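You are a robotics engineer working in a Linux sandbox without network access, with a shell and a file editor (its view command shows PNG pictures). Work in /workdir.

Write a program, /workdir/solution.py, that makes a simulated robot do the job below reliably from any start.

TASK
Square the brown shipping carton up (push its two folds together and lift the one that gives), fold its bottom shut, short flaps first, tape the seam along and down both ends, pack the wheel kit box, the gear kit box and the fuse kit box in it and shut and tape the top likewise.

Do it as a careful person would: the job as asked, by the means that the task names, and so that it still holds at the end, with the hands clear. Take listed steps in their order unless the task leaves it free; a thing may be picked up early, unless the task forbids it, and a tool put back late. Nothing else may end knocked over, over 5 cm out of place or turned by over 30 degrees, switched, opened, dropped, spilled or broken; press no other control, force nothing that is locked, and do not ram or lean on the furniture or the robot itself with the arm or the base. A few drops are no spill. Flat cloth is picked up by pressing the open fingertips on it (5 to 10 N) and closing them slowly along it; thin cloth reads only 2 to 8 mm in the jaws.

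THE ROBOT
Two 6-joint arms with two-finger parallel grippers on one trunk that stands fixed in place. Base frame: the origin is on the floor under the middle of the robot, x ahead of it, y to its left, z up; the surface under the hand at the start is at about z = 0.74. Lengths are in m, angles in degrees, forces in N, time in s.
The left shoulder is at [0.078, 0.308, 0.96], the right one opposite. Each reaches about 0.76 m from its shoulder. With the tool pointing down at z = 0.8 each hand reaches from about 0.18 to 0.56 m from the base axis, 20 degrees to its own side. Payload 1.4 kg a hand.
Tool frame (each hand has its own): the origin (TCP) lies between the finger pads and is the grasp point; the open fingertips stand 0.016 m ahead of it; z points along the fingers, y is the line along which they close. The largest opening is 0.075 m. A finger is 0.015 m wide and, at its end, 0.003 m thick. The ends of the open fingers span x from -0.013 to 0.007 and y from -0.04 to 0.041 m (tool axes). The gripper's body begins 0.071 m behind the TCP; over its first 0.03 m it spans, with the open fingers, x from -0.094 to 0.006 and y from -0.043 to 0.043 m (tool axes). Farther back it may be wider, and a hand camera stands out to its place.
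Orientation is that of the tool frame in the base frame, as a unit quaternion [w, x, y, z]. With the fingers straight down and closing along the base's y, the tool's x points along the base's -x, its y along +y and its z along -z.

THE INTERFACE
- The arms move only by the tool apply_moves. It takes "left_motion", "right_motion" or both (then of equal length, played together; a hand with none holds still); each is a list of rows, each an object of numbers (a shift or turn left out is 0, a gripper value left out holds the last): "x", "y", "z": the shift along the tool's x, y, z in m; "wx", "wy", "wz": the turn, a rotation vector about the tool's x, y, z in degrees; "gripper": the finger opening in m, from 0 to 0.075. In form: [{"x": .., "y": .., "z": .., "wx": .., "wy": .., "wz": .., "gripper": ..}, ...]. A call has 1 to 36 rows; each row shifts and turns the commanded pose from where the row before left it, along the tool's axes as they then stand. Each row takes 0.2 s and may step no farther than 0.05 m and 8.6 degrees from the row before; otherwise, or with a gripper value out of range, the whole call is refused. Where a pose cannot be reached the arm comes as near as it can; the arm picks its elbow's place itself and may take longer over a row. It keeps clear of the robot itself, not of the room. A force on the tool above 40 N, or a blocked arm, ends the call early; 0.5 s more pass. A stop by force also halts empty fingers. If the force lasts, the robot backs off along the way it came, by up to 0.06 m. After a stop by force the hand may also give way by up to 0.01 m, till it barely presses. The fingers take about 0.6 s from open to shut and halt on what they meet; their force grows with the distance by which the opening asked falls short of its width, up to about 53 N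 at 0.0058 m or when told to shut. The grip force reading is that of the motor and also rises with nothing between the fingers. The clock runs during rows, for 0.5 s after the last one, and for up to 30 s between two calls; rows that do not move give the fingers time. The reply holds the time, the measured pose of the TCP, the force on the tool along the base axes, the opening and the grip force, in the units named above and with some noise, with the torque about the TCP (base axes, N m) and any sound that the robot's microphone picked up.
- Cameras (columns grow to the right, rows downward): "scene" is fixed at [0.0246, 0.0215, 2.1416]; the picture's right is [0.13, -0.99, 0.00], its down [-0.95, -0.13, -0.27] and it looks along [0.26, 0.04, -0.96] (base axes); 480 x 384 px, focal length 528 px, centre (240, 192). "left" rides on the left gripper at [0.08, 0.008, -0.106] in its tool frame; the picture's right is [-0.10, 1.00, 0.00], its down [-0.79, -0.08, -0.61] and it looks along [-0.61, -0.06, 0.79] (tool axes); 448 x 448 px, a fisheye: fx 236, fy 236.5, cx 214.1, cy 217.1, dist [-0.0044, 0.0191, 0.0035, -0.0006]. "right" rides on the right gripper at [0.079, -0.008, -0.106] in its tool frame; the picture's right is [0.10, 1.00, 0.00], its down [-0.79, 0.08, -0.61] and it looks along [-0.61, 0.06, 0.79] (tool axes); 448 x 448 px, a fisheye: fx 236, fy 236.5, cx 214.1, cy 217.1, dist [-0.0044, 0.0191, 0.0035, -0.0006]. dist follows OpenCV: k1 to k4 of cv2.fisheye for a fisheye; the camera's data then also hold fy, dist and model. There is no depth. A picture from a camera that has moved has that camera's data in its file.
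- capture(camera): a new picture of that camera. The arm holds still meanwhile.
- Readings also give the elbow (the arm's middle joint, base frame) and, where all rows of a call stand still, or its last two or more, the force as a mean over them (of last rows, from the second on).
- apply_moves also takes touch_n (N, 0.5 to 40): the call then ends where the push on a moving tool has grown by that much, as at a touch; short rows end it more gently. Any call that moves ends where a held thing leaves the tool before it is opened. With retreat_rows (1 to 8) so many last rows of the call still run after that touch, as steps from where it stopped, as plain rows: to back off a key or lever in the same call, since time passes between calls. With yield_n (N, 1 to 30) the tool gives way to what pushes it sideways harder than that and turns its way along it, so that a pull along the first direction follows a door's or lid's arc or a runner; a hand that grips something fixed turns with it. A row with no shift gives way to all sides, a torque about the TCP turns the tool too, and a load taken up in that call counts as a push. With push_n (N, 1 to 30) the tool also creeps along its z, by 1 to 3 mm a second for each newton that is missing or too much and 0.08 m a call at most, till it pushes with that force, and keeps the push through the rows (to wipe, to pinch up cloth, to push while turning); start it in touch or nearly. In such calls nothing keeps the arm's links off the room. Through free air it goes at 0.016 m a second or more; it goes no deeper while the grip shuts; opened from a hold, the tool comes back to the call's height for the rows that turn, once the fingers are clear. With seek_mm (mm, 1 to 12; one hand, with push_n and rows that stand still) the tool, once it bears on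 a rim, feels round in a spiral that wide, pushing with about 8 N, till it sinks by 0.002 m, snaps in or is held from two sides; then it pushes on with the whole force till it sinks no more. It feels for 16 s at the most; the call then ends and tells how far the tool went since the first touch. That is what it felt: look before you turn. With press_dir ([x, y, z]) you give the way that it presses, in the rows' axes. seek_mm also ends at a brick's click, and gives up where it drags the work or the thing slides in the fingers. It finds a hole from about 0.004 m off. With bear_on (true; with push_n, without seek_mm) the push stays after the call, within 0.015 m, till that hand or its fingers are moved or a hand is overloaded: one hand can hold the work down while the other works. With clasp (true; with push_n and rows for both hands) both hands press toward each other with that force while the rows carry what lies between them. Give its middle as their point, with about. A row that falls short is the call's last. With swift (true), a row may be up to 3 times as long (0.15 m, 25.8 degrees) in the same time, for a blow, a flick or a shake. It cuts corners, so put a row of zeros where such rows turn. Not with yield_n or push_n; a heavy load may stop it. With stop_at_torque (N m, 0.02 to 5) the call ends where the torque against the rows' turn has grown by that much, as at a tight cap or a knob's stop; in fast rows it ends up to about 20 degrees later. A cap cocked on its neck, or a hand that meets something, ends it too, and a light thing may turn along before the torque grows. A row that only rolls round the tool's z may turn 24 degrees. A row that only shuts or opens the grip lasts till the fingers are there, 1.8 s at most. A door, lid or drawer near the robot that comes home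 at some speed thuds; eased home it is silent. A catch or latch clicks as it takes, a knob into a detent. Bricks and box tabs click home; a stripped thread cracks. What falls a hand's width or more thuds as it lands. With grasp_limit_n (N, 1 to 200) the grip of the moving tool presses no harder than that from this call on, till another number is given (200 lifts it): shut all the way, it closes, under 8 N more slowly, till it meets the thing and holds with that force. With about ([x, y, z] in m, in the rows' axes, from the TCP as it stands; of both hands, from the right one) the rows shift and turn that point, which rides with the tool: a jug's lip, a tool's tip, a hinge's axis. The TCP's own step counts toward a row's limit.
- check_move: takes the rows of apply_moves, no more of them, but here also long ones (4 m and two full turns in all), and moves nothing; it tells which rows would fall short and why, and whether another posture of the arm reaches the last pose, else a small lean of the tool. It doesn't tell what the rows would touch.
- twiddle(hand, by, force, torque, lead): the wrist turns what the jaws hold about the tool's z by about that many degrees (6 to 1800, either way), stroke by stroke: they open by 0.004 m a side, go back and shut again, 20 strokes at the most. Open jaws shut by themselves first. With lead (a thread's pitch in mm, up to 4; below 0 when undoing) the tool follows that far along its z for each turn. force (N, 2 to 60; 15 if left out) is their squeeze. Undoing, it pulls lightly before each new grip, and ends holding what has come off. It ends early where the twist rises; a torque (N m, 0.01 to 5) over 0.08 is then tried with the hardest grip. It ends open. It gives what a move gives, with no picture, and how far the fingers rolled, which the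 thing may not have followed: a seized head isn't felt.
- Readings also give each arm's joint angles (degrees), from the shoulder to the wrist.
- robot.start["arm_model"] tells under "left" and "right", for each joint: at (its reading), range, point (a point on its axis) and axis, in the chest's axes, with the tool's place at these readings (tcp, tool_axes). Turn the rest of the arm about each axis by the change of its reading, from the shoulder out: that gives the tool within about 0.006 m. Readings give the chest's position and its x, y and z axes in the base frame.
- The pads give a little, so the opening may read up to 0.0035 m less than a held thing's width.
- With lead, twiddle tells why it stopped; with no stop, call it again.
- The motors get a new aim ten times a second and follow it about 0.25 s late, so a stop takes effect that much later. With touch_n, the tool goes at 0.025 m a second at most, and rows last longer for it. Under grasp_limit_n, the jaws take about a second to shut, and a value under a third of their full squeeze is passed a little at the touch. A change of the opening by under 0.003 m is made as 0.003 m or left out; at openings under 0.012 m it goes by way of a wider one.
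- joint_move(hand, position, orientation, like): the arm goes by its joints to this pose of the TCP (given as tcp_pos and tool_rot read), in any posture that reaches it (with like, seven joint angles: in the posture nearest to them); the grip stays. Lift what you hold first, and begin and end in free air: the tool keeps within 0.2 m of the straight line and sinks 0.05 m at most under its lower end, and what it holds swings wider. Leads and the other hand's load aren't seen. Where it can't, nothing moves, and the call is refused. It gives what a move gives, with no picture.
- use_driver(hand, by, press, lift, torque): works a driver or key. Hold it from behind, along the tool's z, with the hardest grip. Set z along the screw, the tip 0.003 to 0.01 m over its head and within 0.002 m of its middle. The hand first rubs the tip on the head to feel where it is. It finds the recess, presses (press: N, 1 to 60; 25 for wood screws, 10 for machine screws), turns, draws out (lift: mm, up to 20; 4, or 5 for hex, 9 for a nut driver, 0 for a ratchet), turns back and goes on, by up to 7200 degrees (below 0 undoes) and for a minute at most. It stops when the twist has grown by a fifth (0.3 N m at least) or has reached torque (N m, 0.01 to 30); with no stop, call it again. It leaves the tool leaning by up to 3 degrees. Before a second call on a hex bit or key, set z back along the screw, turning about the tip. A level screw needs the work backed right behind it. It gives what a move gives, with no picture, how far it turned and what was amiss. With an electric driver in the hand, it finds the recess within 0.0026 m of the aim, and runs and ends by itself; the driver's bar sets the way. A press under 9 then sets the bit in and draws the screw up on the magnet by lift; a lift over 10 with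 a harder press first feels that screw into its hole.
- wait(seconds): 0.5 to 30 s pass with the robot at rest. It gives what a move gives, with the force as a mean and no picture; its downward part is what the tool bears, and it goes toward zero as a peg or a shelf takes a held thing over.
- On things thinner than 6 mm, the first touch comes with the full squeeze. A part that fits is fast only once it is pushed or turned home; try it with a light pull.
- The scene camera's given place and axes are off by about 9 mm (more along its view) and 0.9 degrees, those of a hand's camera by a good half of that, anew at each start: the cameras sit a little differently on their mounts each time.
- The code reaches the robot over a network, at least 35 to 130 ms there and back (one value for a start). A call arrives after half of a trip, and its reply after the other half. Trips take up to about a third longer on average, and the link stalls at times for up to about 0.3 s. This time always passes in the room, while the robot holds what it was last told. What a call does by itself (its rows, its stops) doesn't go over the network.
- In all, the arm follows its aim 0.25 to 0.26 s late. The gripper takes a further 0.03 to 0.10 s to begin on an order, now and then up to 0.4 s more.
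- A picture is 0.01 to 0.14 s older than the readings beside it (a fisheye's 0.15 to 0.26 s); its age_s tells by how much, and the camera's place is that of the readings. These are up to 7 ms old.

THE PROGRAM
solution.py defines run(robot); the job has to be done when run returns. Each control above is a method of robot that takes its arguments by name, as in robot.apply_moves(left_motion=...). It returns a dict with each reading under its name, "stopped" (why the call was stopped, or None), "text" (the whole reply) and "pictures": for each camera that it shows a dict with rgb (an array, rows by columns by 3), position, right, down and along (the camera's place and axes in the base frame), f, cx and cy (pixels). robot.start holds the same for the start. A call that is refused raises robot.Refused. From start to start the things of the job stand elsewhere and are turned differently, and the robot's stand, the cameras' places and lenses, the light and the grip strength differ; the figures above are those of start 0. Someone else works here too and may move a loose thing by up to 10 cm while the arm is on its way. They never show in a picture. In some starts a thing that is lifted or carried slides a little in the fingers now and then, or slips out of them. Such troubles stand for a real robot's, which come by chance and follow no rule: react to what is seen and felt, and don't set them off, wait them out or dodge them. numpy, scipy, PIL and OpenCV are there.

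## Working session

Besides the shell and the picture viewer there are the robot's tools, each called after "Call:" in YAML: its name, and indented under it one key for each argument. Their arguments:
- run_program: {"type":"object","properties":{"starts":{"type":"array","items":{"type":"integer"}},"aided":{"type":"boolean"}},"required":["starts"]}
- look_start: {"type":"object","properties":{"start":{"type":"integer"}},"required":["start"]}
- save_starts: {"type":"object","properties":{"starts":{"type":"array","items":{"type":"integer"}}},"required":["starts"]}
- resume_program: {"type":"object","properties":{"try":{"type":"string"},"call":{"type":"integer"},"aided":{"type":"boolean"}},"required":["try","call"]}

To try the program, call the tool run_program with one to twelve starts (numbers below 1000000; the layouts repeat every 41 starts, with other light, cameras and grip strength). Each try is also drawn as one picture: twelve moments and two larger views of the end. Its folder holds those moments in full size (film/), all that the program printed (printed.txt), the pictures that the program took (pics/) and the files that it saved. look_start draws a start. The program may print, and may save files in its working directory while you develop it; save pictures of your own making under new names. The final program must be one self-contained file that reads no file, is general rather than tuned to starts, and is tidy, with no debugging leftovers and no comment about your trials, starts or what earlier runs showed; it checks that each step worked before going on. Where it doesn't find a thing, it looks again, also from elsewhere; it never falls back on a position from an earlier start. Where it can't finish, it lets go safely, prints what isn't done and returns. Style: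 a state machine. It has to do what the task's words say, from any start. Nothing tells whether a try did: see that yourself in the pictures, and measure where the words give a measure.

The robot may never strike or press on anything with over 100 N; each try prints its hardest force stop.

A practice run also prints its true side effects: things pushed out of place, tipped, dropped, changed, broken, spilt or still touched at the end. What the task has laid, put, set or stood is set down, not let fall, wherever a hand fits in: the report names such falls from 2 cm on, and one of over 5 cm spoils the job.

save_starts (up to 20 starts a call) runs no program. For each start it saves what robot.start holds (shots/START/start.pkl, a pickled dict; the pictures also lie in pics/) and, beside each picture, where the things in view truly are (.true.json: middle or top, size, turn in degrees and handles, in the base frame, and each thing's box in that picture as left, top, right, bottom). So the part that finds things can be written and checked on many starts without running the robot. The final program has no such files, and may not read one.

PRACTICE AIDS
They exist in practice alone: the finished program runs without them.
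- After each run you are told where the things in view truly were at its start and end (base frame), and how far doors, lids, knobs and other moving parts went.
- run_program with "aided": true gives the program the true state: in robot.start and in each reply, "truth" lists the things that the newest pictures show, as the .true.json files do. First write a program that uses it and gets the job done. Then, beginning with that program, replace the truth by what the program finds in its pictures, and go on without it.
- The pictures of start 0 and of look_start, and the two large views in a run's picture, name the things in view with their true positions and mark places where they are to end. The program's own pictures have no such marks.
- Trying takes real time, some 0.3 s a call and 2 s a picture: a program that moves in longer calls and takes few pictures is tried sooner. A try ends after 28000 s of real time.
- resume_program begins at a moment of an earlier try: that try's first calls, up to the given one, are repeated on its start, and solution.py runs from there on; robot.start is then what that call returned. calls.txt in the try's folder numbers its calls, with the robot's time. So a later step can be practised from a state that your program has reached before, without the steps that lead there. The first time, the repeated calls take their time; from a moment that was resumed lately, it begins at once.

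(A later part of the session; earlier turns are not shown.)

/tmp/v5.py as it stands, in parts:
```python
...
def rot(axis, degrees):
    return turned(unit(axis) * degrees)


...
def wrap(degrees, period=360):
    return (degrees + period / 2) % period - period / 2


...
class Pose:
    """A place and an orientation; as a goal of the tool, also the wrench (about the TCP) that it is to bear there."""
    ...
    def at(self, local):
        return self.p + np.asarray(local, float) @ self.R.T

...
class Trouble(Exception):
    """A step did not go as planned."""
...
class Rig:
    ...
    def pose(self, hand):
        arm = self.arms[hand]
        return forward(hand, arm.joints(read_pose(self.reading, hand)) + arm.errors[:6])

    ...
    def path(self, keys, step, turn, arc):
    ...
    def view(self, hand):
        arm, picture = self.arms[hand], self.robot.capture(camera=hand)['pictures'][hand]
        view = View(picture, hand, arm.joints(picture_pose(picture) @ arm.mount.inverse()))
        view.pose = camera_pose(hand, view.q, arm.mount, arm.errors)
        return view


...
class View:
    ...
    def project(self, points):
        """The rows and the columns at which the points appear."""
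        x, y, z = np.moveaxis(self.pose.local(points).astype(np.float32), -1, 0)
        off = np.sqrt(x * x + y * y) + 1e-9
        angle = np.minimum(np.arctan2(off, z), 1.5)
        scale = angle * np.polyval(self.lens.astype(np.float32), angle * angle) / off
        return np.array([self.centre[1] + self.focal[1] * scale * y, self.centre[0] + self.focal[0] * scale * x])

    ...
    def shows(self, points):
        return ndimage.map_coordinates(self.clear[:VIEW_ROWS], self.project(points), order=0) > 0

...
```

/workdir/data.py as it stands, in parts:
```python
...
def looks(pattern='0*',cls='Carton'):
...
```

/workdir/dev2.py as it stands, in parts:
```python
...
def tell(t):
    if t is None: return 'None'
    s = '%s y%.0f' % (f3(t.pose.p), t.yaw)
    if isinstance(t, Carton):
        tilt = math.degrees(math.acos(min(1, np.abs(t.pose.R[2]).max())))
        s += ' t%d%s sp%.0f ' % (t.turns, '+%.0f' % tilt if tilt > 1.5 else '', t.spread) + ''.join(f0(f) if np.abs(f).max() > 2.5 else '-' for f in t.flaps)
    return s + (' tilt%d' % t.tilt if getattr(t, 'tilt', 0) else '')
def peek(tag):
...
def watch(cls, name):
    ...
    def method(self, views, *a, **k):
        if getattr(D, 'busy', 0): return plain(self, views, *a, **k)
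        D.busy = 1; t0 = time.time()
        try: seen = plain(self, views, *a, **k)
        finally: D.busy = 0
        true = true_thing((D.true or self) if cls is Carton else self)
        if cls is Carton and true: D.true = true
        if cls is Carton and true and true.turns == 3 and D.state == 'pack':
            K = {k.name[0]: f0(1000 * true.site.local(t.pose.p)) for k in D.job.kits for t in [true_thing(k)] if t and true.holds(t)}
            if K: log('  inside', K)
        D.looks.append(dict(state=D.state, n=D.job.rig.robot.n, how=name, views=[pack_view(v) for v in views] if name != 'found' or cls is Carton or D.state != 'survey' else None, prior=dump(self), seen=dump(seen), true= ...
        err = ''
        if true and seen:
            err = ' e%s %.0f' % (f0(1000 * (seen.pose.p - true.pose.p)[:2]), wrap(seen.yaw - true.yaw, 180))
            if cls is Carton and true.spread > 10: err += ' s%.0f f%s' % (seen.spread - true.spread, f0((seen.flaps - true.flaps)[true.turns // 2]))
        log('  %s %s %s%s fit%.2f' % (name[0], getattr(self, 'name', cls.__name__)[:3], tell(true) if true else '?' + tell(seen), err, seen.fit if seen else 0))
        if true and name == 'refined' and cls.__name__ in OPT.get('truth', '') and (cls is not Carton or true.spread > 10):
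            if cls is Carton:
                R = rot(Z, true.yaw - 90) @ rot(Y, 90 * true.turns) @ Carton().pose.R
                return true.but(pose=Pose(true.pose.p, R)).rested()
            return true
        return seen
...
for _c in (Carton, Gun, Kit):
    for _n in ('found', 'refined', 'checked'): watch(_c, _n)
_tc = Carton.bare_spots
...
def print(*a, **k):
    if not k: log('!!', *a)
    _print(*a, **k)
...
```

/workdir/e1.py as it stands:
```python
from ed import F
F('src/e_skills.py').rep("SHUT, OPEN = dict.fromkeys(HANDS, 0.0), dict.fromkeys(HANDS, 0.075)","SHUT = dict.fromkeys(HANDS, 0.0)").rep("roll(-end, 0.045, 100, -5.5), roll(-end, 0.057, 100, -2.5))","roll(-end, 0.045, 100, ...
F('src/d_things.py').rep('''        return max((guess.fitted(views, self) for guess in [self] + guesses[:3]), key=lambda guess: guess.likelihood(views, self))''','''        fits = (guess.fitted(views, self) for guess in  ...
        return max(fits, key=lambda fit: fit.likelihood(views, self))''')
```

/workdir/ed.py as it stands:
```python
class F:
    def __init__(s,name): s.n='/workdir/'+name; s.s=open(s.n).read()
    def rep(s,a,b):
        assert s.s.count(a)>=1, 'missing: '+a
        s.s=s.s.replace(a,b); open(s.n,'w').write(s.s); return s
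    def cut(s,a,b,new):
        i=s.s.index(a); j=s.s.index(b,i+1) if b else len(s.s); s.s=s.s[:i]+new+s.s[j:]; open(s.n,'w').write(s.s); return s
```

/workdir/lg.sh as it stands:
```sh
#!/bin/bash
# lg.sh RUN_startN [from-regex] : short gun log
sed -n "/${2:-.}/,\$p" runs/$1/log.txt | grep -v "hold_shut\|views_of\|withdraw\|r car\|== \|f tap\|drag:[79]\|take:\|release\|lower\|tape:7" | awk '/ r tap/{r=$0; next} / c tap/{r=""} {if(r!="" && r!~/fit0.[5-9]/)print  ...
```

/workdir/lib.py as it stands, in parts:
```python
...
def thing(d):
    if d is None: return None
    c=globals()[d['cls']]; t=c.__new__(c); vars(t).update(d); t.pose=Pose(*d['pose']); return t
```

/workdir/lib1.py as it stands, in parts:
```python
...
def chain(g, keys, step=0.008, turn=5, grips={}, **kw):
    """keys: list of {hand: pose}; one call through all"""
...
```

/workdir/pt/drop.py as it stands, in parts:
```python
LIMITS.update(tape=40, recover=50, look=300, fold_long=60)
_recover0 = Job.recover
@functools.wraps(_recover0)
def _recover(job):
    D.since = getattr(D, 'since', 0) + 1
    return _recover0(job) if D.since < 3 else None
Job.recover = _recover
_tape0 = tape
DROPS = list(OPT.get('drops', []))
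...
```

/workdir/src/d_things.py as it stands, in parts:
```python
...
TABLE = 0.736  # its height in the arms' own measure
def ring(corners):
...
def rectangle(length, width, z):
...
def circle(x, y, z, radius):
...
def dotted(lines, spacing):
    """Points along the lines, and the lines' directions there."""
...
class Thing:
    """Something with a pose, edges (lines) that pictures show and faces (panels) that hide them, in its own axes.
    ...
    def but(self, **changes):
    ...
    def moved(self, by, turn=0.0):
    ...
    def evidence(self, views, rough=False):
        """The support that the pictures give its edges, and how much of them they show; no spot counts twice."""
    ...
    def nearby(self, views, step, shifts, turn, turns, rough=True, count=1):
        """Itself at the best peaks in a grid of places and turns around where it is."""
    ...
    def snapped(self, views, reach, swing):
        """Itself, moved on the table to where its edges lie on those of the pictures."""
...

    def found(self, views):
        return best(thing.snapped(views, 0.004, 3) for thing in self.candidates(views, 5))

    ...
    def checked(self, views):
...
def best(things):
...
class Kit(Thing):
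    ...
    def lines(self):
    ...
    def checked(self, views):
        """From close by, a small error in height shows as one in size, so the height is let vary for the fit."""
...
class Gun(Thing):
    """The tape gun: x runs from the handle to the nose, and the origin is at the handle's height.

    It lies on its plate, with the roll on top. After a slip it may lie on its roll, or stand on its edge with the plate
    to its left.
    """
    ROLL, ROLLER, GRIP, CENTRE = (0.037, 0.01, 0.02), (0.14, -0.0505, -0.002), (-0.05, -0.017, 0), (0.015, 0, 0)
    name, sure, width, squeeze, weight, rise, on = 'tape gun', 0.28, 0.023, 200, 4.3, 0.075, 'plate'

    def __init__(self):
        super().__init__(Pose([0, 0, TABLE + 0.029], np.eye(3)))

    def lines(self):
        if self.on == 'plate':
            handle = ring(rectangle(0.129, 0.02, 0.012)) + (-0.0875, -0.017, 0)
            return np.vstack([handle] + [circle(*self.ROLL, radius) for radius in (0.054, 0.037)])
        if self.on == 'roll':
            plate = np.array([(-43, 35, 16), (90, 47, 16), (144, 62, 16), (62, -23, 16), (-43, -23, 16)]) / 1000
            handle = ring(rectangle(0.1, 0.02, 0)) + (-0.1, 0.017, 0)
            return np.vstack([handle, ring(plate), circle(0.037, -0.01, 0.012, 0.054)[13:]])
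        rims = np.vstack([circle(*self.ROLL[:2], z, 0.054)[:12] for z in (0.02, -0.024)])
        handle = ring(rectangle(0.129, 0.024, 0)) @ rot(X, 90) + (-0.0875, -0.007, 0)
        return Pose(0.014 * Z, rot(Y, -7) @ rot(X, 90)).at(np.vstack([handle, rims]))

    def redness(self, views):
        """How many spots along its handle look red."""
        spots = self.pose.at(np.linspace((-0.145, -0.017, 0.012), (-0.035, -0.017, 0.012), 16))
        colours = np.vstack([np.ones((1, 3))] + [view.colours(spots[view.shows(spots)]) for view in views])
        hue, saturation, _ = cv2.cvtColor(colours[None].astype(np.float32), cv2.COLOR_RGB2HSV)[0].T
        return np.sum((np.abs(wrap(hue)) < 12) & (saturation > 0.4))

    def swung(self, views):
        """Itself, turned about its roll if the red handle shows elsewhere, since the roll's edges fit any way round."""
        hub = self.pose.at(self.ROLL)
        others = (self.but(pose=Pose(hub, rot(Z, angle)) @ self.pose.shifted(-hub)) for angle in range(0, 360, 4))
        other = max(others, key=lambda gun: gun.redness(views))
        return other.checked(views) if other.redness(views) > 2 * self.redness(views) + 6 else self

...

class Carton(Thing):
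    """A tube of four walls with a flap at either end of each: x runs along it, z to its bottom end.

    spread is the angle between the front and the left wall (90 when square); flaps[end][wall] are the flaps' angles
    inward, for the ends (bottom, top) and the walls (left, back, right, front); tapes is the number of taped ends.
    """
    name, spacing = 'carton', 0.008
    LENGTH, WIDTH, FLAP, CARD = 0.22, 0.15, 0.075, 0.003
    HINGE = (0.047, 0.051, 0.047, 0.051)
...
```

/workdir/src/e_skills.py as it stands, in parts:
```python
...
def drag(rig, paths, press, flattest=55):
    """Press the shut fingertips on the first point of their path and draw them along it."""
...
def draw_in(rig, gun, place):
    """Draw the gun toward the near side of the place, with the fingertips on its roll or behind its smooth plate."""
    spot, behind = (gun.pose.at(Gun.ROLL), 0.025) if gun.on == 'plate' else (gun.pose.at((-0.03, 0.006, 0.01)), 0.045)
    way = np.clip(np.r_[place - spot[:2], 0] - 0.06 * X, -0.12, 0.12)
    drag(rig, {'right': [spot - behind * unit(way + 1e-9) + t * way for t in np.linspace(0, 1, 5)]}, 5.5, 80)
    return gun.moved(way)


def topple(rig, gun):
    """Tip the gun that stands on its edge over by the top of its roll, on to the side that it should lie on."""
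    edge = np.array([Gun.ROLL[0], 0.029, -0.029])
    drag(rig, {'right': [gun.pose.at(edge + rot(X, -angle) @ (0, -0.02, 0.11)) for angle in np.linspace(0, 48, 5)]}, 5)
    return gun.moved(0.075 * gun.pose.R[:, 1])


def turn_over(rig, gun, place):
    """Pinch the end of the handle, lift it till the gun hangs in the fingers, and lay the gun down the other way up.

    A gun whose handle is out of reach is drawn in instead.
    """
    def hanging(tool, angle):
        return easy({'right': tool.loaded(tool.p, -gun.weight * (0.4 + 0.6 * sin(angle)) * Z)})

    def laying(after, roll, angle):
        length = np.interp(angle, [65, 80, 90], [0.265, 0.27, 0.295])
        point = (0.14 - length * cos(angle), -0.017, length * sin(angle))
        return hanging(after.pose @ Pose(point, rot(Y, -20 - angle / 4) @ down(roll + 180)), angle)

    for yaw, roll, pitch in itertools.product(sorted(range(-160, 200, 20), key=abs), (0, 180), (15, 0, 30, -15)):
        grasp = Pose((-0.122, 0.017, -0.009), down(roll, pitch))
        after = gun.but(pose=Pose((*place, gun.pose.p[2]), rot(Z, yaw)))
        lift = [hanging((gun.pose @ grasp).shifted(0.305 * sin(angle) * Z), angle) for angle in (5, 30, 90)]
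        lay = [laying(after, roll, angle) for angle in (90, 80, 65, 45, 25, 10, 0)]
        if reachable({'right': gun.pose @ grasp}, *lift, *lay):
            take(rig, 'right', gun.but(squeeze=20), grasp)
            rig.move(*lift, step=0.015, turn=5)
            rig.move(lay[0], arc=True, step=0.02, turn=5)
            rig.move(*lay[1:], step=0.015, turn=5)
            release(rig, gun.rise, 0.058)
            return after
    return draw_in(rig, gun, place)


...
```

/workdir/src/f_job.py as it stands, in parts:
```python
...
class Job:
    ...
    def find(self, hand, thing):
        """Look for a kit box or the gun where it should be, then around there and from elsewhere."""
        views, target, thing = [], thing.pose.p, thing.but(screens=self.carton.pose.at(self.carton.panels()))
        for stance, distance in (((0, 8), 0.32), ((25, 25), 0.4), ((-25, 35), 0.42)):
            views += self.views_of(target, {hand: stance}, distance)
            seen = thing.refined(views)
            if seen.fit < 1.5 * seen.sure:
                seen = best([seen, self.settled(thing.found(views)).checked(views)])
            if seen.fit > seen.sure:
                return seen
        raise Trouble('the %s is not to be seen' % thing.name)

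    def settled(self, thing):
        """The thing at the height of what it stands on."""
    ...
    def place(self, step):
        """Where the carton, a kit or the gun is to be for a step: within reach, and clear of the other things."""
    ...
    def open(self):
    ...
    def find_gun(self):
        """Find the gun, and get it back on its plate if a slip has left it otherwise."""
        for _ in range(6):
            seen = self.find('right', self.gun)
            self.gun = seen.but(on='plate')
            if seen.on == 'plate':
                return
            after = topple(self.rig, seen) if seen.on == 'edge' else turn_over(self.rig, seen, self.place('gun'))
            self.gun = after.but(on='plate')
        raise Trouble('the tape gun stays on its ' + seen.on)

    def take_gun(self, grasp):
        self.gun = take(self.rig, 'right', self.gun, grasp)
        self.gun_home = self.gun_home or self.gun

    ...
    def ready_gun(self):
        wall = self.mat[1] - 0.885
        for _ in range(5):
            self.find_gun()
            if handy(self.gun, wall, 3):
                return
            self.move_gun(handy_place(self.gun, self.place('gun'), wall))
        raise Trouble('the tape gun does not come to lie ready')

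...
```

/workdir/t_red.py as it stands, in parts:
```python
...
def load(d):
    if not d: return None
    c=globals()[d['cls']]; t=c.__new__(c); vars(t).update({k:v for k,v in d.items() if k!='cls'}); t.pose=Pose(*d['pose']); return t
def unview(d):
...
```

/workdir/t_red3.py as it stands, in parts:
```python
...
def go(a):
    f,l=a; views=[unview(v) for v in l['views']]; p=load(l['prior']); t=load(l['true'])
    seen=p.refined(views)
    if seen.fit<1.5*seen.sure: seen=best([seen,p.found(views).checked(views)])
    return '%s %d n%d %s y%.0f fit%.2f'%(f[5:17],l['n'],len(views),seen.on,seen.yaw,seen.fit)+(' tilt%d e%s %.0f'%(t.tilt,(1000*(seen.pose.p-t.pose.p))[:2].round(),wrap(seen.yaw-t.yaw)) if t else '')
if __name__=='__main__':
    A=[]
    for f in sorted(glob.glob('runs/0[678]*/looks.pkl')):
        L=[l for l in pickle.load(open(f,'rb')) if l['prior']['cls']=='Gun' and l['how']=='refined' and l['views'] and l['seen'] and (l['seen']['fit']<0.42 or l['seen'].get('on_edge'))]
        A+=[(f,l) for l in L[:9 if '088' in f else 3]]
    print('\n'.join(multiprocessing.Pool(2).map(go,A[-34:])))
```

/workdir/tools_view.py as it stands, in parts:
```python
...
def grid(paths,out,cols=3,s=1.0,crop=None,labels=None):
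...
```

View /workdir/v/a.png

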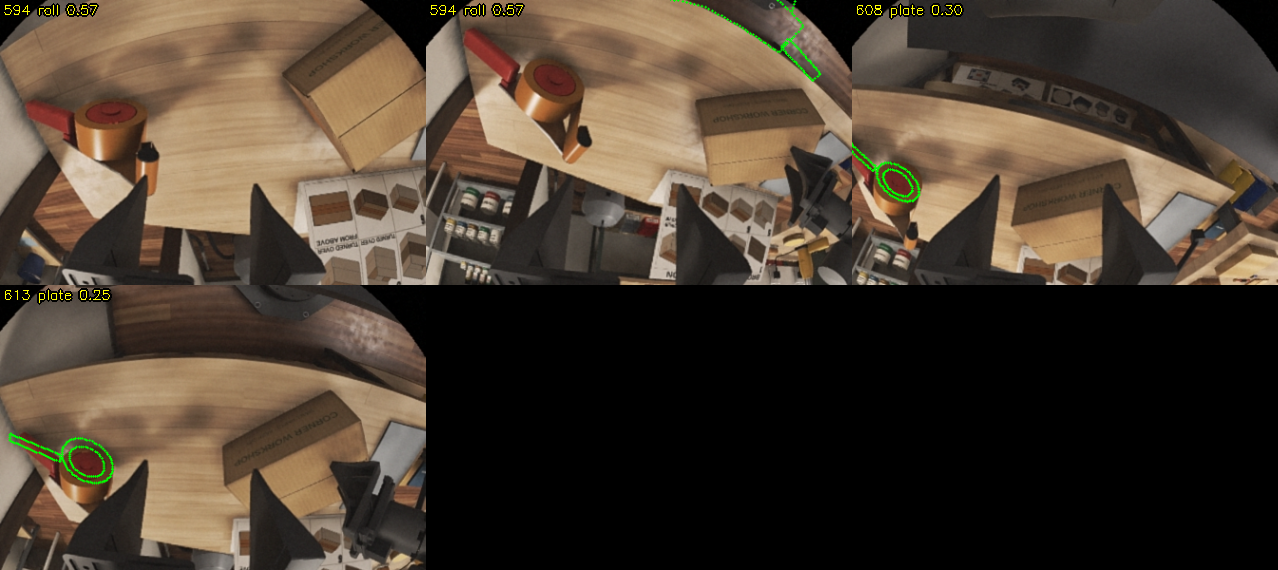

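```bash
cd /workdir && export OMP_NUM_THREADS=1 && sed -n '/^def rectangle/,/^def /p' src/d_things.py | head -3 && python3 - <<'EOF'
from ed import F
f=F('src/d_things.py')
f.cut('    def redness(self','    def swung','''    def redness(self, views):
        """How many spots along the middle of its handle look red."""
        tail, root = (self.pose.at(side.mean(0)) for side in self.lines()[1:4:2])
        spots = np.linspace(tail, root, 18)[1:-1]
        colours = np.vstack([np.ones((1, 3))] + [view.colours(spots[view.shows(spots)]) for view in views])
        hue, saturation, _ = cv2.cvtColor(colours[None].astype(np.float32), cv2.COLOR_RGB2HSV)[0].T
        return np.sum((np.abs(wrap(hue)) < 12) & (saturation > 0.4))

    def likeness(self, views):
        return 1.0 if self.on == 'plate' else min(0.2 + self.redness(views) / 10, 1.0)

''')
f.cut('''    def found(self, views):
        seen = Thing.found(self, views).swung''','class Carton(Thing)','''    def on_edge(self, views):
        guesses = self.but(on='edge').nearby(views, 0.006, 15, 5, 14, count=5)
        return best(guess.checked(views) for guess in guesses)

    def found(self, views):
        seen = Thing.found(self, views).swung(views)
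        if seen.fit > 1.5 * self.sure:
            return seen
        return best([seen, seen.on_edge(views), Thing.found(self.but(on='roll'), views)])

    def refined(self, views):
        seen = Thing.refined(self, views)
        return seen.swung(views) if seen.fit > self.sure else best([seen, self.on_edge(views)])


''')
F('t_red3.py').rep("A+=[(f,l) for l in L[:9 if '088' in f else 3]]","A+=[(f,l) for l in (L[-8:] if '092' in f else L[4:9] if '088' in f else L[-2:] if '09' in f else L[:3])]").rep("sorted(glob.glob('runs/0[678]*/looks.pkl'))","sorted(glob.glob('runs/0[6789]*/looks.pkl'))").rep("l['seen'].get('on_edge')","l['seen'].get('on_edge') or l['seen'].get('on','plate')!='plate'")
F('t_red.py').rep("if k!='cls'","if k not in('cls','on_edge')")
EOF
python3 -c "
from t_red import *
for on in ('plate','roll','edge'): print(Gun().but(on=on).lines()[1:4:2].mean(1).round(3))"; python3 t_red3.py; python3 t_red2.py 2>&1 | tail -3
```

```text
def rectangle(length, width, z):
    return np.array([(a * length / 2, b * width / 2, z) for a, b in ((1, 1), (1, -1), (-1, -1), (-1, 1))])

[[-0.088 -0.027  0.012]
 [-0.088 -0.007  0.012]]
[[-0.1    0.007  0.   ]
 [-0.1    0.027  0.   ]]
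[[-0.086 -0.012 -0.004]
 [-0.086  0.012 -0.004]]
061_start60/ 158 n1 plate y4 fit0.58
071_start83/ 207 n1 edge y46 fit0.53 tilt90 e[ 2. -1.] 0
071_start83/ 209 n2 edge y45 fit0.43 tilt90 e[ 0. -1.] -0
071_start83/ 211 n3 edge y44 fit0.32 tilt90 e[-1. -1.] -2
071_start95/ 186 n1 plate y34 fit0.65 tilt0 e[1. 2.] 0
073_start83/ 207 n1 edge y46 fit0.53 tilt90 e[ 2. -1.] 0
073_start83/ 216 n1 edge y73 fit0.49 tilt90 e[ 4. -2.] 0
073_start83/ 225 n1 edge y98 fit0.38 tilt90 e[5. 1.] -0
075_start83/ 207 n1 edge y46 fit0.54 tilt90 e[ 2. -1.] 0
087_start209 467 n1 plate y90 fit0.48
088_start209 560 n1 roll y159 fit0.59 tilt176 e[24.  3.] 3
088_start209 565 n1 roll y156 fit0.57 tilt176 e[18.  7.] 0
088_start209 567 n2 roll y155 fit0.43 tilt176 e[17.  9.] -1
088_start209 569 n3 roll y156 fit0.36 tilt176 e[19.  6.] 0
088_start209 578 n1 roll y157 fit0.56 tilt176 e[19. 10.] 1
089_start209 604 n1 roll y99 fit0.59 tilt176 e[17. 10.] 0
089_start209 617 n1 roll y99 fit0.60 tilt176 e[17.  9.] -1
090_start209 567 n1 roll y109 fit0.55 tilt175 e[18. 16.] -1
090_start209 581 n1 roll y178 fit0.54 tilt180 e[16. 12.] 1
091_start209 684 n1 roll y131 fit0.56 tilt175 e[14. 14.] -1
091_start209 689 n1 roll y131 fit0.55 tilt175 e[14. 13.] -1
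092_start209 477 n1 plate y157 fit0.69 tilt0 e[14. 12.] 0
092_start209 525 n1 plate y83 fit0.64 tilt0 e[12.  9.] -5
092_start209 562 n1 plate y24 fit0.71 tilt0 e[18.  8.] 1
092_start209 592 n1 plate y-107 fit0.16 tilt90 e[ -2. -28.] -176
092_start209 594 n2 plate y53 fit0.19 tilt90 e[-3. 14.] -16
092_start209 608 n1 plate y-90 fit0.21 tilt90 e[-238.  297.] -159
092_start209 613 n1 edge y49 fit0.36 tilt90 e[ 31. -10.] -20
092_start209 618 n1 plate y49 fit0.30 tilt90 e[-20.  18.] -20
620
```

```bash
cd /workdir && export OMP_NUM_THREADS=1 && python3 - <<'EOF'
from ed import F
F('src/d_things.py').rep("tail, root = (self.pose.at(side.mean(0)) for side in self.lines()[1:4:2])\n        spots = np.linspace(tail, root, 18)[1:-1]","spots = np.linspace(*self.pose.at(self.lines()[[0, 2]].mean(1)), 18)[1:-1]")
EOF
python3 t_red3.py | grep -v "091\|090\|089"; python3 t_red2.py 2>&1 | cut -c1-120 | grep -v 087_
```

```text
061_start60/ 158 n1 plate y4 fit0.58
071_start83/ 207 n1 edge y46 fit0.53 tilt90 e[ 2. -1.] 0
071_start83/ 209 n2 edge y45 fit0.43 tilt90 e[ 0. -1.] -0
071_start83/ 211 n3 edge y44 fit0.32 tilt90 e[-1. -1.] -2
071_start95/ 186 n1 plate y34 fit0.65 tilt0 e[1. 2.] 0
073_start83/ 207 n1 edge y46 fit0.53 tilt90 e[ 2. -1.] 0
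073_start83/ 216 n1 edge y73 fit0.49 tilt90 e[ 4. -2.] 0
073_start83/ 225 n1 edge y98 fit0.38 tilt90 e[5. 1.] -0
075_start83/ 207 n1 edge y46 fit0.54 tilt90 e[ 2. -1.] 0
087_start209 467 n1 plate y102 fit0.68
088_start209 560 n1 roll y159 fit0.59 tilt176 e[24.  3.] 3
088_start209 565 n1 roll y156 fit0.57 tilt176 e[18.  7.] 0
088_start209 567 n2 roll y155 fit0.43 tilt176 e[17.  9.] -1
088_start209 569 n3 roll y156 fit0.36 tilt176 e[19.  6.] 0
088_start209 578 n1 roll y157 fit0.56 tilt176 e[19. 10.] 1
092_start209 477 n1 plate y157 fit0.69 tilt0 e[14. 12.] 0
092_start209 525 n1 plate y90 fit0.70 tilt0 e[17. 10.] 2
092_start209 562 n1 plate y24 fit0.71 tilt0 e[18.  8.] 1
092_start209 592 n1 plate y-107 fit0.16 tilt90 e[ -2. -28.] -176
092_start209 594 n2 plate y53 fit0.19 tilt90 e[-3. 14.] -16
092_start209 608 n1 plate y-90 fit0.21 tilt90 e[-238.  297.] -159
092_start209 613 n1 plate y63 fit0.25 tilt90 e[-5. 16.] -6
092_start209 618 n1 plate y60 fit0.29 tilt90 e[-22.  23.] -9
620
```

```bash
cd /workdir && export OMP_NUM_THREADS=1 && python3 - <<'EOF'
from ed import F
f=F('src/d_things.py')
f.rep('''    It lies on its plate, with the roll on top. After a slip it may lie on its roll, or stand on its edge with the plate
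    to its left.
''','''    It lies on its plate, with the roll on top. After a slip it may have heeled over: by 180 degrees on to its roll, or
    on to an edge, with the plate to its left (90) or to its right (-90).
''')
f.rep("rise, on = 'tape gun', 0.28, 0.023, 200, 4.3, 0.075, 'plate'","rise, heel = 'tape gun', 0.28, 0.023, 200, 4.3, 0.075, 0")
f.rep("if self.on == 'plate':\n            handle","if self.heel == 0:\n            handle").rep("if self.on == 'roll':","if self.heel == 180:")
f.cut("        rims = np.vstack([circle(*self.ROLL[:2]","    def redness",'''        side, rise, pitch = (1, 0.014, -7) if self.heel == 90 else (-1, 0.021, -22)
        rims = np.vstack([circle(*self.ROLL[:2], z, 0.054)[::side][:12] for z in (0.02, -0.024)])
        handle = ring(rectangle(0.129, 0.024, 0)) @ rot(X, 90) + (-0.0875, 0.01 * side - 0.017, 0)
        return Pose(rise * Z, rot(Y, pitch) @ rot(X, self.heel)).at(np.vstack([handle, rims]))

''')
f.rep("return 1.0 if self.on == 'plate' else min(0.2 + self.redness(views) / 10, 1.0)","return min(0.2 + self.redness(views) / 10, 1.0) if self.heel else 1.0")
f.rep('''        guesses = self.but(on='edge').nearby(views, 0.006, 15, 5, 14, count=5)
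        return best(guess.checked(views) for guess in guesses)
''','''        guesses = [self.but(heel=heel).nearby(views, 0.006, 15, 5, 14, count=5) for heel in (90, -90)]
        return best(guess.checked(views) for guess in itertools.chain(*guesses))
''').rep("self.but(on='roll')","self.but(heel=180)")
f=F('src/e_skills.py')
f.rep("(gun.pose.at(Gun.ROLL), 0.025) if gun.on == 'plate' else (gun.pose.at((-0.03, 0.006, 0.01)), 0.045)","(gun.pose.at((-0.03, 0.006, 0.01)), 0.045) if gun.heel else (gun.pose.at(Gun.ROLL), 0.025)")
f.cut("def topple(","def turn_over",'''def topple(rig, gun):
    """Tip the gun that stands on an edge over by the top of its roll, on to its plate."""
    side = gun.heel / 90
    edge, top = np.array([Gun.ROLL[0], 0.029 * side, -0.029]), (0, -0.02 * side, 0.11)
    drag(rig, {'right': [gun.pose.at(edge + rot(X, -side * angle) @ top) for angle in np.linspace(0, 48, 5)]}, 5)
    return gun.moved(0.075 * side * gun.pose.R[:, 1])


''')
f=F('src/f_job.py')
f.cut("            self.gun = seen.but(on='plate')","    def take_gun",'''            self.gun = seen.but(heel=0)
            if not seen.heel:
                return
            after = turn_over(self.rig, seen, self.place('gun')) if seen.heel == 180 else topple(self.rig, seen)
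            self.gun = after.but(heel=0)
        raise Trouble('the tape gun does not come to lie on its plate')

''')
f.rep("for _ in range(5):\n            self.find_gun()","for _ in range(7):\n            self.find_gun()")
F('t_red.py').rep("('cls','on_edge')","('cls','on_edge','on')")
F('t_red3.py').rep("seen.on,","seen.heel,").rep("or l['seen'].get('on','plate')!='plate'","or l['seen'].get('on','plate')!='plate' or l['seen'].get('heel')")
EOF
python3 t_red3.py | grep -v "091\|090\|089"
```

```text
061_start60/ 158 n1 0 y4 fit0.58
071_start83/ 207 n1 90 y46 fit0.53 tilt90 e[ 2. -1.] 0
071_start83/ 209 n2 90 y45 fit0.43 tilt90 e[ 0. -1.] -0
071_start83/ 211 n3 90 y44 fit0.32 tilt90 e[-1. -1.] -2
071_start95/ 186 n1 0 y34 fit0.65 tilt0 e[1. 2.] 0
073_start83/ 207 n1 90 y46 fit0.53 tilt90 e[ 2. -1.] 0
073_start83/ 216 n1 90 y73 fit0.49 tilt90 e[ 4. -2.] 0
073_start83/ 225 n1 90 y98 fit0.38 tilt90 e[5. 1.] -0
075_start83/ 207 n1 90 y46 fit0.54 tilt90 e[ 2. -1.] 0
087_start209 467 n1 0 y102 fit0.68
088_start209 560 n1 180 y159 fit0.59 tilt176 e[24.  3.] 3
088_start209 565 n1 180 y156 fit0.57 tilt176 e[18.  7.] 0
088_start209 567 n2 180 y155 fit0.43 tilt176 e[17.  9.] -1
088_start209 569 n3 180 y156 fit0.36 tilt176 e[19.  6.] 0
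088_start209 578 n1 180 y157 fit0.56 tilt176 e[19. 10.] 1
092_start209 477 n1 0 y157 fit0.69 tilt0 e[14. 12.] 0
092_start209 525 n1 0 y90 fit0.70 tilt0 e[17. 10.] 2
092_start209 562 n1 0 y24 fit0.71 tilt0 e[18.  8.] 1
092_start209 592 n1 0 y-107 fit0.16 tilt90 e[ -2. -28.] -176
092_start209 594 n2 0 y53 fit0.19 tilt90 e[-3. 14.] -16
092_start209 608 n1 0 y-90 fit0.21 tilt90 e[-238.  297.] -159
092_start209 613 n1 -90 y72 fit0.46 tilt90 e[10. 13.] 3
092_start209 618 n1 -90 y72 fit0.46 tilt90 e[-12.  21.] 3
```

```bash
cd /workdir && export OMP_NUM_THREADS=1 && cat > /tmp/v.py <<'EOF'
import sys; sys.path.insert(0,'/workdir')
from t_red import *
from tools_view import grid
L=[l for l in pickle.load(open('runs/092_start209/looks.pkl','rb')) if l['prior']['cls']=='Gun' and l['how']=='refined' and l['n']>583]
ims=[];lab=[]
for l in L[:4]:
    v=unview(l['views'][-1]); t=load(l['true']); s=t.but(heel=-90,pose=Pose([*(t.pose.p[:2]+(0.015,0.009)),TABLE+0.029],t.pose.R)).checked([v]).checked([v])
    im=cv2.resize(v.rgb[...,::-1],None,fx=3,fy=3,interpolation=cv2.INTER_CUBIC); P=3*v.project(dotted(s.pose.at(s.lines()),0.006)[0])+1
    for r,c in P.T: cv2.circle(im,(int(c),int(r)),1,(0,255,0),-1)
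    r,c=P.mean(1).astype(int); im=np.pad(im,((200,200),(200,200),(0,0)))[r+70:r+350,c+20:c+380].copy()
    ims.append(im); lab.append('%d fit%.2f sup%.1f red%d'%(l['n'],s.fit,s.support,s.redness([v]))); print(lab[-1],(s.pose.p-t.pose.p).round(3),round(s.yaw))
grid(ims,'v/a.png',4,0.85,labels=lab)
EOF
python3 /tmp/v.py
```

```text
592 fit0.37 sup14.5 red16 [ 0.014  0.012 -0.02 ] 72
594 fit0.46 sup18.9 red15 [ 0.004  0.013 -0.02 ] 71
608 fit0.44 sup11.1 red9 [ 0.005  0.014 -0.02 ] 72
613 fit0.46 sup14.1 red16 [ 0.011  0.013 -0.02 ] 72
```

View /workdir/v/a.png

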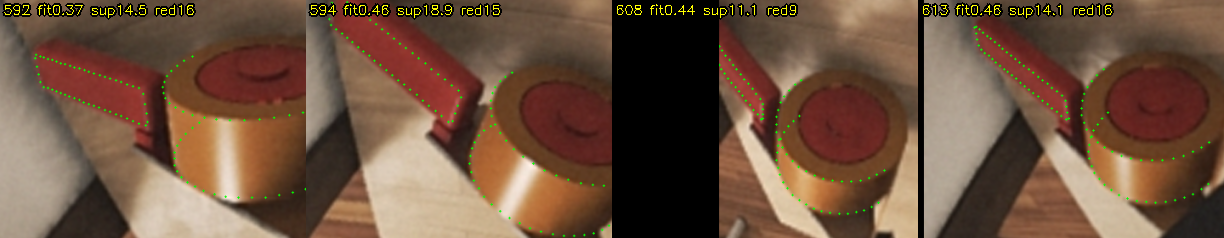

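```bash
cd /workdir && export OMP_NUM_THREADS=1 && cp src/d_things.py /tmp/d_old.py && python3 - <<'EOF'
from ed import F
f=F('src/d_things.py')
f.cut("    def on_edge(self","class Carton(Thing)",'''    def found(self, views):
        seen = Thing.found(self, views).swung(views)
        heels = (90, -90, 180) if seen.fit < 1.5 * self.sure else ()
        return best([seen] + [Thing.found(self.but(heel=heel), views) for heel in heels])

    def refined(self, views):
        seen = Thing.refined(self, views)
        return seen.swung(views) if seen.fit > self.sure else seen


''')
EOF
time python3 t_red3.py | grep -v "091\|090\|089"
```

```text
061_start60/ 158 n1 0 y4 fit0.58
071_start83/ 207 n1 0 y-136 fit0.14 tilt90 e[-37. -48.] 178
071_start83/ 209 n2 90 y46 fit0.43 tilt90 e[ 0. -1.] -0
071_start83/ 211 n3 90 y44 fit0.32 tilt90 e[-1. -1.] -1
071_start95/ 186 n1 0 y34 fit0.65 tilt0 e[1. 2.] 0
073_start83/ 207 n1 0 y-137 fit0.14 tilt90 e[-38. -48.] 178
073_start83/ 216 n1 90 y73 fit0.49 tilt90 e[ 3. -2.] -0
073_start83/ 225 n1 180 y97 fit0.19 tilt90 e[21. 20.] -1
075_start83/ 207 n1 0 y-139 fit0.14 tilt90 e[-36. -50.] 175
087_start209 467 n1 0 y102 fit0.68
088_start209 560 n1 180 y159 fit0.59 tilt176 e[24.  3.] 3
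088_start209 565 n1 180 y156 fit0.57 tilt176 e[18.  7.] 0
088_start209 567 n2 180 y155 fit0.43 tilt176 e[17.  9.] -1
088_start209 569 n3 180 y156 fit0.36 tilt176 e[19.  6.] 0
088_start209 578 n1 180 y157 fit0.56 tilt176 e[19. 10.] 1
092_start209 477 n1 0 y157 fit0.69 tilt0 e[14. 12.] 0
092_start209 525 n1 0 y90 fit0.70 tilt0 e[17. 10.] 2
092_start209 562 n1 0 y24 fit0.71 tilt0 e[18.  8.] 1
092_start209 592 n1 0 y-107 fit0.16 tilt90 e[ -2. -28.] -176
092_start209 594 n2 0 y53 fit0.19 tilt90 e[-3. 14.] -16
092_start209 608 n1 0 y-90 fit0.21 tilt90 e[-238.  297.] -159
092_start209 613 n1 0 y63 fit0.25 tilt90 e[-5. 16.] -6
092_start209 618 n1 0 y60 fit0.29 tilt90 e[-22.  23.] -9
real	1m40.586s
user	2m45.262s
sys	0m9.078s
```

```bash
cd /workdir && export OMP_NUM_THREADS=1 && cp /tmp/d_old.py src/d_things.py && python3 - <<'EOF'
from ed import F
f=F('src/d_things.py')
f.cut("    def on_edge(self","    def found(self, views):\n        seen = Thing.found(self, views).swung",'''    def on_edge(self, views):
        guesses = [guess for heel in (90, -90) for guess in self.but(heel=heel).nearby(views, 0.007, 14, 6, 30, count=60)]
        guesses.sort(key=lambda guess: -guess.evidence(views, True)[0] * guess.likeness(views))
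        return best(guess.checked(views) for guess in guesses[:6])

''')
EOF
time python3 t_red3.py | grep -v "091\|090\|089"
```

```text
061_start60/ 158 n1 0 y4 fit0.58
071_start83/ 207 n1 90 y46 fit0.53 tilt90 e[ 2. -1.] 0
071_start83/ 209 n2 90 y46 fit0.43 tilt90 e[ 0. -1.] -0
071_start83/ 211 n3 90 y44 fit0.32 tilt90 e[-1. -2.] -2
071_start95/ 186 n1 0 y34 fit0.65 tilt0 e[1. 2.] 0
073_start83/ 207 n1 90 y46 fit0.53 tilt90 e[ 2. -1.] 0
073_start83/ 216 n1 90 y73 fit0.49 tilt90 e[ 4. -2.] -0
073_start83/ 225 n1 90 y98 fit0.38 tilt90 e[5. 0.] -0
075_start83/ 207 n1 90 y46 fit0.54 tilt90 e[ 2. -1.] 0
087_start209 467 n1 0 y102 fit0.68
088_start209 560 n1 180 y159 fit0.59 tilt176 e[24.  3.] 3
088_start209 565 n1 180 y156 fit0.57 tilt176 e[18.  7.] 0
088_start209 567 n2 180 y155 fit0.43 tilt176 e[17.  9.] -1
088_start209 569 n3 180 y156 fit0.36 tilt176 e[19.  6.] 0
088_start209 578 n1 180 y157 fit0.56 tilt176 e[19. 10.] 1
092_start209 477 n1 0 y157 fit0.69 tilt0 e[14. 12.] 0
092_start209 525 n1 0 y90 fit0.70 tilt0 e[17. 10.] 2
092_start209 562 n1 0 y24 fit0.71 tilt0 e[18.  8.] 1
092_start209 592 n1 -90 y72 fit0.37 tilt90 e[13. 12.] 3
092_start209 594 n2 0 y53 fit0.19 tilt90 e[-3. 14.] -16
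092_start209 608 n1 0 y-90 fit0.21 tilt90 e[-238.  297.] -159
092_start209 613 n1 -90 y72 fit0.46 tilt90 e[10. 13.] 3
092_start209 618 n1 -90 y72 fit0.46 tilt90 e[-12.  21.] 3
real	1m19.783s
user	2m16.017s
sys	0m8.142s
```

```bash
cd /workdir && export OMP_NUM_THREADS=1 && python3 - <<'EOF'
from ed import F
f=F('src/d_things.py')
f.cut("    def found(self, views):\n        seen = Thing.found(self, views).swung","class Carton(Thing)",'''    def strayed(self, views):
        seen = self.found(views).swung(views)
        if seen.fit > 1.5 * self.sure:
            return seen
        return best([seen, self.on_edge(views), seen.on_edge(views), self.but(heel=180).found(views)])

    def refined(self, views):
        seen = Thing.refined(self, views)
        return seen.swung(views) if seen.fit > self.sure else seen


''')
f.rep('''    def refined(self, views):
        return self.snapped(views, 0.024, 10)
''','''    def strayed(self, views):
        """Itself, wherever and however it has come to lie."""
        return self.found(views)

    def refined(self, views):
        return self.snapped(views, 0.024, 10)
''')
f=F('src/f_job.py')
f.rep("self.settled(thing.found(views)).checked(views)","self.settled(thing.strayed(views)).checked(views)")
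F('t_red3.py').rep("p.found(views)","p.strayed(views)")
F('dev2.py').rep("for _n in ('found', 'refined', 'checked')","for _n in ('found', 'strayed', 'refined', 'checked')").rep("return s + (' tilt%d'","return s + (' heel%d' % t.heel if getattr(t, 'heel', 0) else '') + (' tilt%d'").rep("err, seen.fit if seen else 0))","err, seen.fit if seen else 0) + (' HEEL%d' % seen.heel if getattr(seen, 'heel', 0) else ''))")
F('lg.sh').rep('f tap','[fs] tap')
EOF
cat pt/far.py pt/drop.py > /tmp/p.py; ./mk.sh "dict(drops=[0.25,0.4,0.3,0.5,0.1,0.6,0.35,0.8,0.45,0.15])" "" /tmp/p.py
```

```text
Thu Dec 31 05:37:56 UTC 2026
```

Call:
resume_program:
  try: "085_start209"
  call: 455
  aided: true

```text
start 209: the program ran to its end; ended at 1541 s after 235 calls; force stops 0; side effects: order carton back top is still touched; order carton front top is still touched; order gun is still touched; picture: runs/093_start209/film.png
truly, at the start (base frame, m): brown shipping carton middle [0.508, -0.215, 0.742], turned -91.0 degrees; wheel kit box middle [0.475, 0.135, 0.765], turned -90.0 degrees; brown shipping carton inside top [0.463, -0.215, 0.818], turned -91.0 degrees; gear kit box middle [0.567, 0.135, 0.768], turned -90.0 degrees; fuse kit box middle [0.387, 0.135, 0.762], turned -90.0 degrees; oak board middle [0.4, 0.39, 0.865], turned -90.0 degrees; brown shipping carton left bottom flap middle [0.423, -0.179, 0.748], turned to 0.0 degrees (shut 90.0, open 0.0); brown shipping carton front bottom flap middle [0.419, -0.214, 0.742], turned to 0.0 degrees (shut 90.0, open 0.0); brown shipping carton left wall middle [0.508, -0.18, 0.748], turned to 2.0 degrees (shut 90.0, open 0.0); brown shipping carton back bottom flap middle [0.417, -0.364, 0.751], turned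 to 0.0 degrees (shut 90.0, open 0.0); battery lead middle [0.494, 0.573, 0.854], turned -90.0 degrees; brown shipping carton back wall middle [0.506, -0.365, 0.751], turned to 178.0 degrees (shut 90.0, open 0.0); sanding block middle [0.56, 0.35, 0.865], turned -90.0 degrees; battery lead middle [0.53, 0.573, 0.854], turned -90.0 degrees; brown shipping carton left top flap middle [0.593, -0.181, 0.748], turned to 0.0 degrees (shut 90.0, open 0.0); brown shipping carton front top flap middle [0.597, -0.216, 0.742], turned to 0.0 degrees (shut 90.0, open 0.0)
truly, at the end (base frame, m): brown shipping carton middle [0.492, -0.095, 0.792], turned -52.0 degrees; gear kit box middle [0.403, -0.167, 0.767], turned -45.0 degrees; brown shipping carton left top flap middle [0.387, -0.084, 0.839], turned to 89.7 degrees (shut 90.0, open 0.0); brown shipping carton back top flap middle [0.402, -0.167, 0.843], turned to 89.7 degrees (shut 90.0, open 0.0); brown shipping carton front top flap middle [0.461, -0.118, 0.843], turned to 89.7 degrees (shut 90.0, open 0.0); brown shipping carton left wall middle [0.363, -0.054, 0.792], turned to 88.9 degrees (shut 90.0, open 0.0); brown shipping carton back wall middle [0.371, -0.191, 0.792], turned to 91.1 degrees (shut 90.0, open 0.0); brown shipping carton right top flap middle [0.476, -0.201, 0.839], turned to 89.7 degrees (shut 90.0, open 0.0); red tape gun middle [0.423, -0.53, 0.874], turned 16.0 degrees; brown shipping carton right bottom flap middle [0.476, -0.201, 0.745], turned to 89.7 degrees (shut 90.0, open 0.0); brown shipping carton right wall middle [0.5, -0.231, 0.792], turned to 88.9 degrees (shut 90.0, open 0.0); order board middle [0.475, 0.135, 0.744], turned -90.0 degrees; carton leaflet middle [0.744, -0.015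, 0.873], turned -86.0 degrees
truly, parts that move: brown shipping carton left bottom flap turns from 90 (shut) to 0 (open) degrees: 0 at the start, 0 to 0 on the way, 0 at the end; brown shipping carton front bottom flap turns from 90 (shut) to 0 (open) degrees: 0 at the start, 0 to 0 on the way, 0 at the end; brown shipping carton left wall turns from 90 (shut) to 0 (open) degrees: 2 at the start, 2 to 89.2 on the way, 88.9 at the end; brown shipping carton back bottom flap turns from 90 (shut) to 0 (open) degrees: 0 at the start, 0 to 90 on the way, 90 at the end; brown shipping carton back wall turns from 90 (shut) to 0 (open) degrees: 178 at the start, 90.8 to 178 on the way, 91.1 at the end; brown shipping carton left top flap turns from 90 (shut) to 0 (open) degrees: 0 at the start, 0 to 90.3 on the way, 89.7 at the end; brown shipping carton front top flap turns from 90 (shut) to 0 (open) degrees: 0 at the start, 0 to 90.3 on the way, 89.7 at the end; brown shipping carton back top flap turns from 90 (shut) to 0 (open) degrees: 53.2 at the start, 53.2 to 90.3 on the way, 89.7 at the end
tape: dropped
tape: dropped
tape: dropped
tape: dropped
tape: dropped
tape: stopped in row 7 (right hand): the held thing left the tool; the commanded pose is now the measured one
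tape: stopped in row 25 (right hand): the arm was blocked (forearm on something outside); the commanded pose is now the measured one
```

```bash
cd /workdir; ./lg.sh 093_start209 "DROP 0.25" | grep -v thud; tail -12 runs/093_start209/log.txt | cut -c1-140
```

```text
DROP 0.25
!! tape: dropped
  c tap [0.571 -0.574 0.765] y55 e[18 9] 2 fit0.61
  . #514 drag:8 r p[0.518 -0.510 0.794] e[13 -6 9] er[-1 -3 0] F[6 -2 6] ff[3 -1 5] g0
  c tap [0.468 -0.543 0.765] y58 e[16 9] 0 fit0.72
  . #523 move_gun:8 r p[0.450 -0.574 0.757] e[-1 -2 -4] er[0 1 1] F[9 -6 -5] ff[0 0 -4] g22
  c tap [0.467 -0.546 0.765] y27 e[15 9] 1 fit0.75
DROP 0.4
!! tape: dropped
  c tap [0.594 -0.562 0.765] y81 e[11 12] -6 fit0.56
  . #549 drag:8 r p[0.524 -0.507 0.794] e[14 -6 9] er[-1 -3 1] F[6 -1 7] ff[3 0 5] g0
  c tap [0.490 -0.548 0.765] y84 e[12 6] 2 fit0.60
  . #558 move_gun:8 r p[0.442 -0.573 0.757] e[-3 -1 -5] er[0 1 2] F[9 -6 -7] ff[0 0 -4] g22
  c tap [0.473 -0.538 0.765] y29 e[14 10] 2 fit0.76
DROP 0.3
!! tape: dropped
  c tap [0.405 -0.482 0.763] y86 heel180 tilt176 e[17 6] 1 fit0.61 HEEL180
  c tap [0.405 -0.482 0.763] y86 heel180 tilt176 e[10 10] 3 fit0.51 HEEL180
  . #588 turn_over:20 r p[0.392 -0.605 1.043] e[-6 -4 -3] er[-1 2 -1] F[-2 2 -8] ff[1 -1 -4] g22
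  . #589 turn_over:21 r p[0.565 -0.514 1.060] e[-6 2 12] er[0 0 -1] F[-6 3 -6] ff[0 0 -4] g22
  . #590 turn_over:22 r p[0.302 -0.528 0.753] e[1 -12 3] er[-3 0 -1] F[0 -2 3] ff[0 0 -2] g24
  c tap [0.434 -0.532 0.765] y-12 e[16 7] 1 fit0.69
  . #601 move_gun:8 r p[0.416 -0.563 0.769] e[3 -4 8] er[-1 -1 -1] F[-7 5 -4] ff[0 0 -4] g22
  c tap [0.432 -0.536 0.765] y24 e[15 9] 2 fit0.75
DROP 0.5
!! tape: dropped
  c tap [0.642 -0.515 0.765] y69 e[16 13] 1 fit0.65
  . #627 drag:8 r p[0.577 -0.498 0.794] e[12 -7 9] er[-2 -3 0] F[7 0 6] ff[3 1 5] g0
  . #632 drag:8 r p[0.474 -0.506 0.793] e[15 -6 8] er[-2 -3 0] F[6 -2 7] ff[3 0 5] g0
  c tap [0.436 -0.554 0.765] y78 e[16 11] 1 fit0.65
  . #641 move_gun:8 r p[0.416 -0.584 0.759] e[0 -3 -2] er[0 0 1] F[8 -6 -6] ff[0 0 -4] g22
  c tap [0.436 -0.558 0.765] y22 e[15 9] 2 fit0.75
DROP 0.1
!! tape: dropped
  c tap [0.603 -0.656 0.763] y13 heel180 tilt175 e[37 20] -6 fit0.55 HEEL180
  c tap [0.600 -0.649 0.763] y14 heel180 tilt174 e[27 16] -1 fit0.38 HEEL180
   >> #672 stopped in row 7 (right hand): the held thing left the tool; the commanded pose is now the measured
  . #672 turn_over:20 r p[0.533 -0.637 0.834] e[8 -4 -213] er[10 15 0] F[-1 0 0] ff[1 -1 -4] g0
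!! tape: stopped in row 7 (right hand): the held thing left the tool; the commanded pose is now the measured o
  c tap [0.600 -0.647 0.763] y9 heel180 tilt176 e[20 11] 0 fit0.45 HEEL180
  . #690 turn_over:20 r p[0.496 -0.630 1.034] e[-7 7 -13] er[2 3 0] F[-1 2 -9] ff[1 -1 -4] g22
  . #691 turn_over:21 r p[0.508 -0.379 1.039] e[-2 -3 -9] er[-3 1 1] F[8 -6 -2] ff[0 0 -4] g22
   >> #692 the right forearm leant on something, up to 41 N | hardest press of base, trunk or arm so far: 40 N
  . #692 turn_over:22 r p[0.417 -0.541 0.971] e[42 70 221] er[8 -16 4] F[4 -6 4] ff[0 0 -2] g23
!! tape: stopped in row 25 (right hand): the arm was blocked (forearm on something outside); the commanded pos
  r tap [0.600 -0.647 0.763] y9 heel180 tilt176 e[19 11] 0 fit0.62 HEEL180
  . #685 take:2 r p[0.501 -0.641 0.819] e[-2 -3 2] er[0 1 -3] F[-10 8 -1] ff[0 0 0] g75
  . #686 take:3 r p[0.503 -0.641 0.805] e[-1 -4 3] er[0 0 0] F[1 -1 2] ff[0 0 0] g75
  c tap [0.600 -0.647 0.763] y9 heel180 tilt176 e[20 11] 0 fit0.45 HEEL180
  . #688 take:7 r p[0.504 -0.641 0.746] e[0 -4 4] er[0 0 0] F[0 -1 2] ff[0 0 0] g75
  . #690 turn_over:20 r p[0.496 -0.630 1.034] e[-7 7 -13] er[2 3 0] F[-1 2 -9] ff[1 -1 -4] g22
  . #691 turn_over:21 r p[0.508 -0.379 1.039] e[-2 -3 -9] er[-3 1 1] F[8 -6 -2] ff[0 0 -4] g22
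   >> #692 the right forearm leant on something, up to 41 N | hardest press of base, trunk or arm so far: 40 N | stopped in row 25 (right ha
  . #692 turn_over:22 r p[0.417 -0.541 0.971] e[42 70 221] er[8 -16 4] F[4 -6 4] ff[0 0 -2] g23
!! tape: stopped in row 25 (right hand): the arm was blocked (forearm on something outside); the commanded pose is now the measured one
== recover #692 t1540
== end #692 t1540
```

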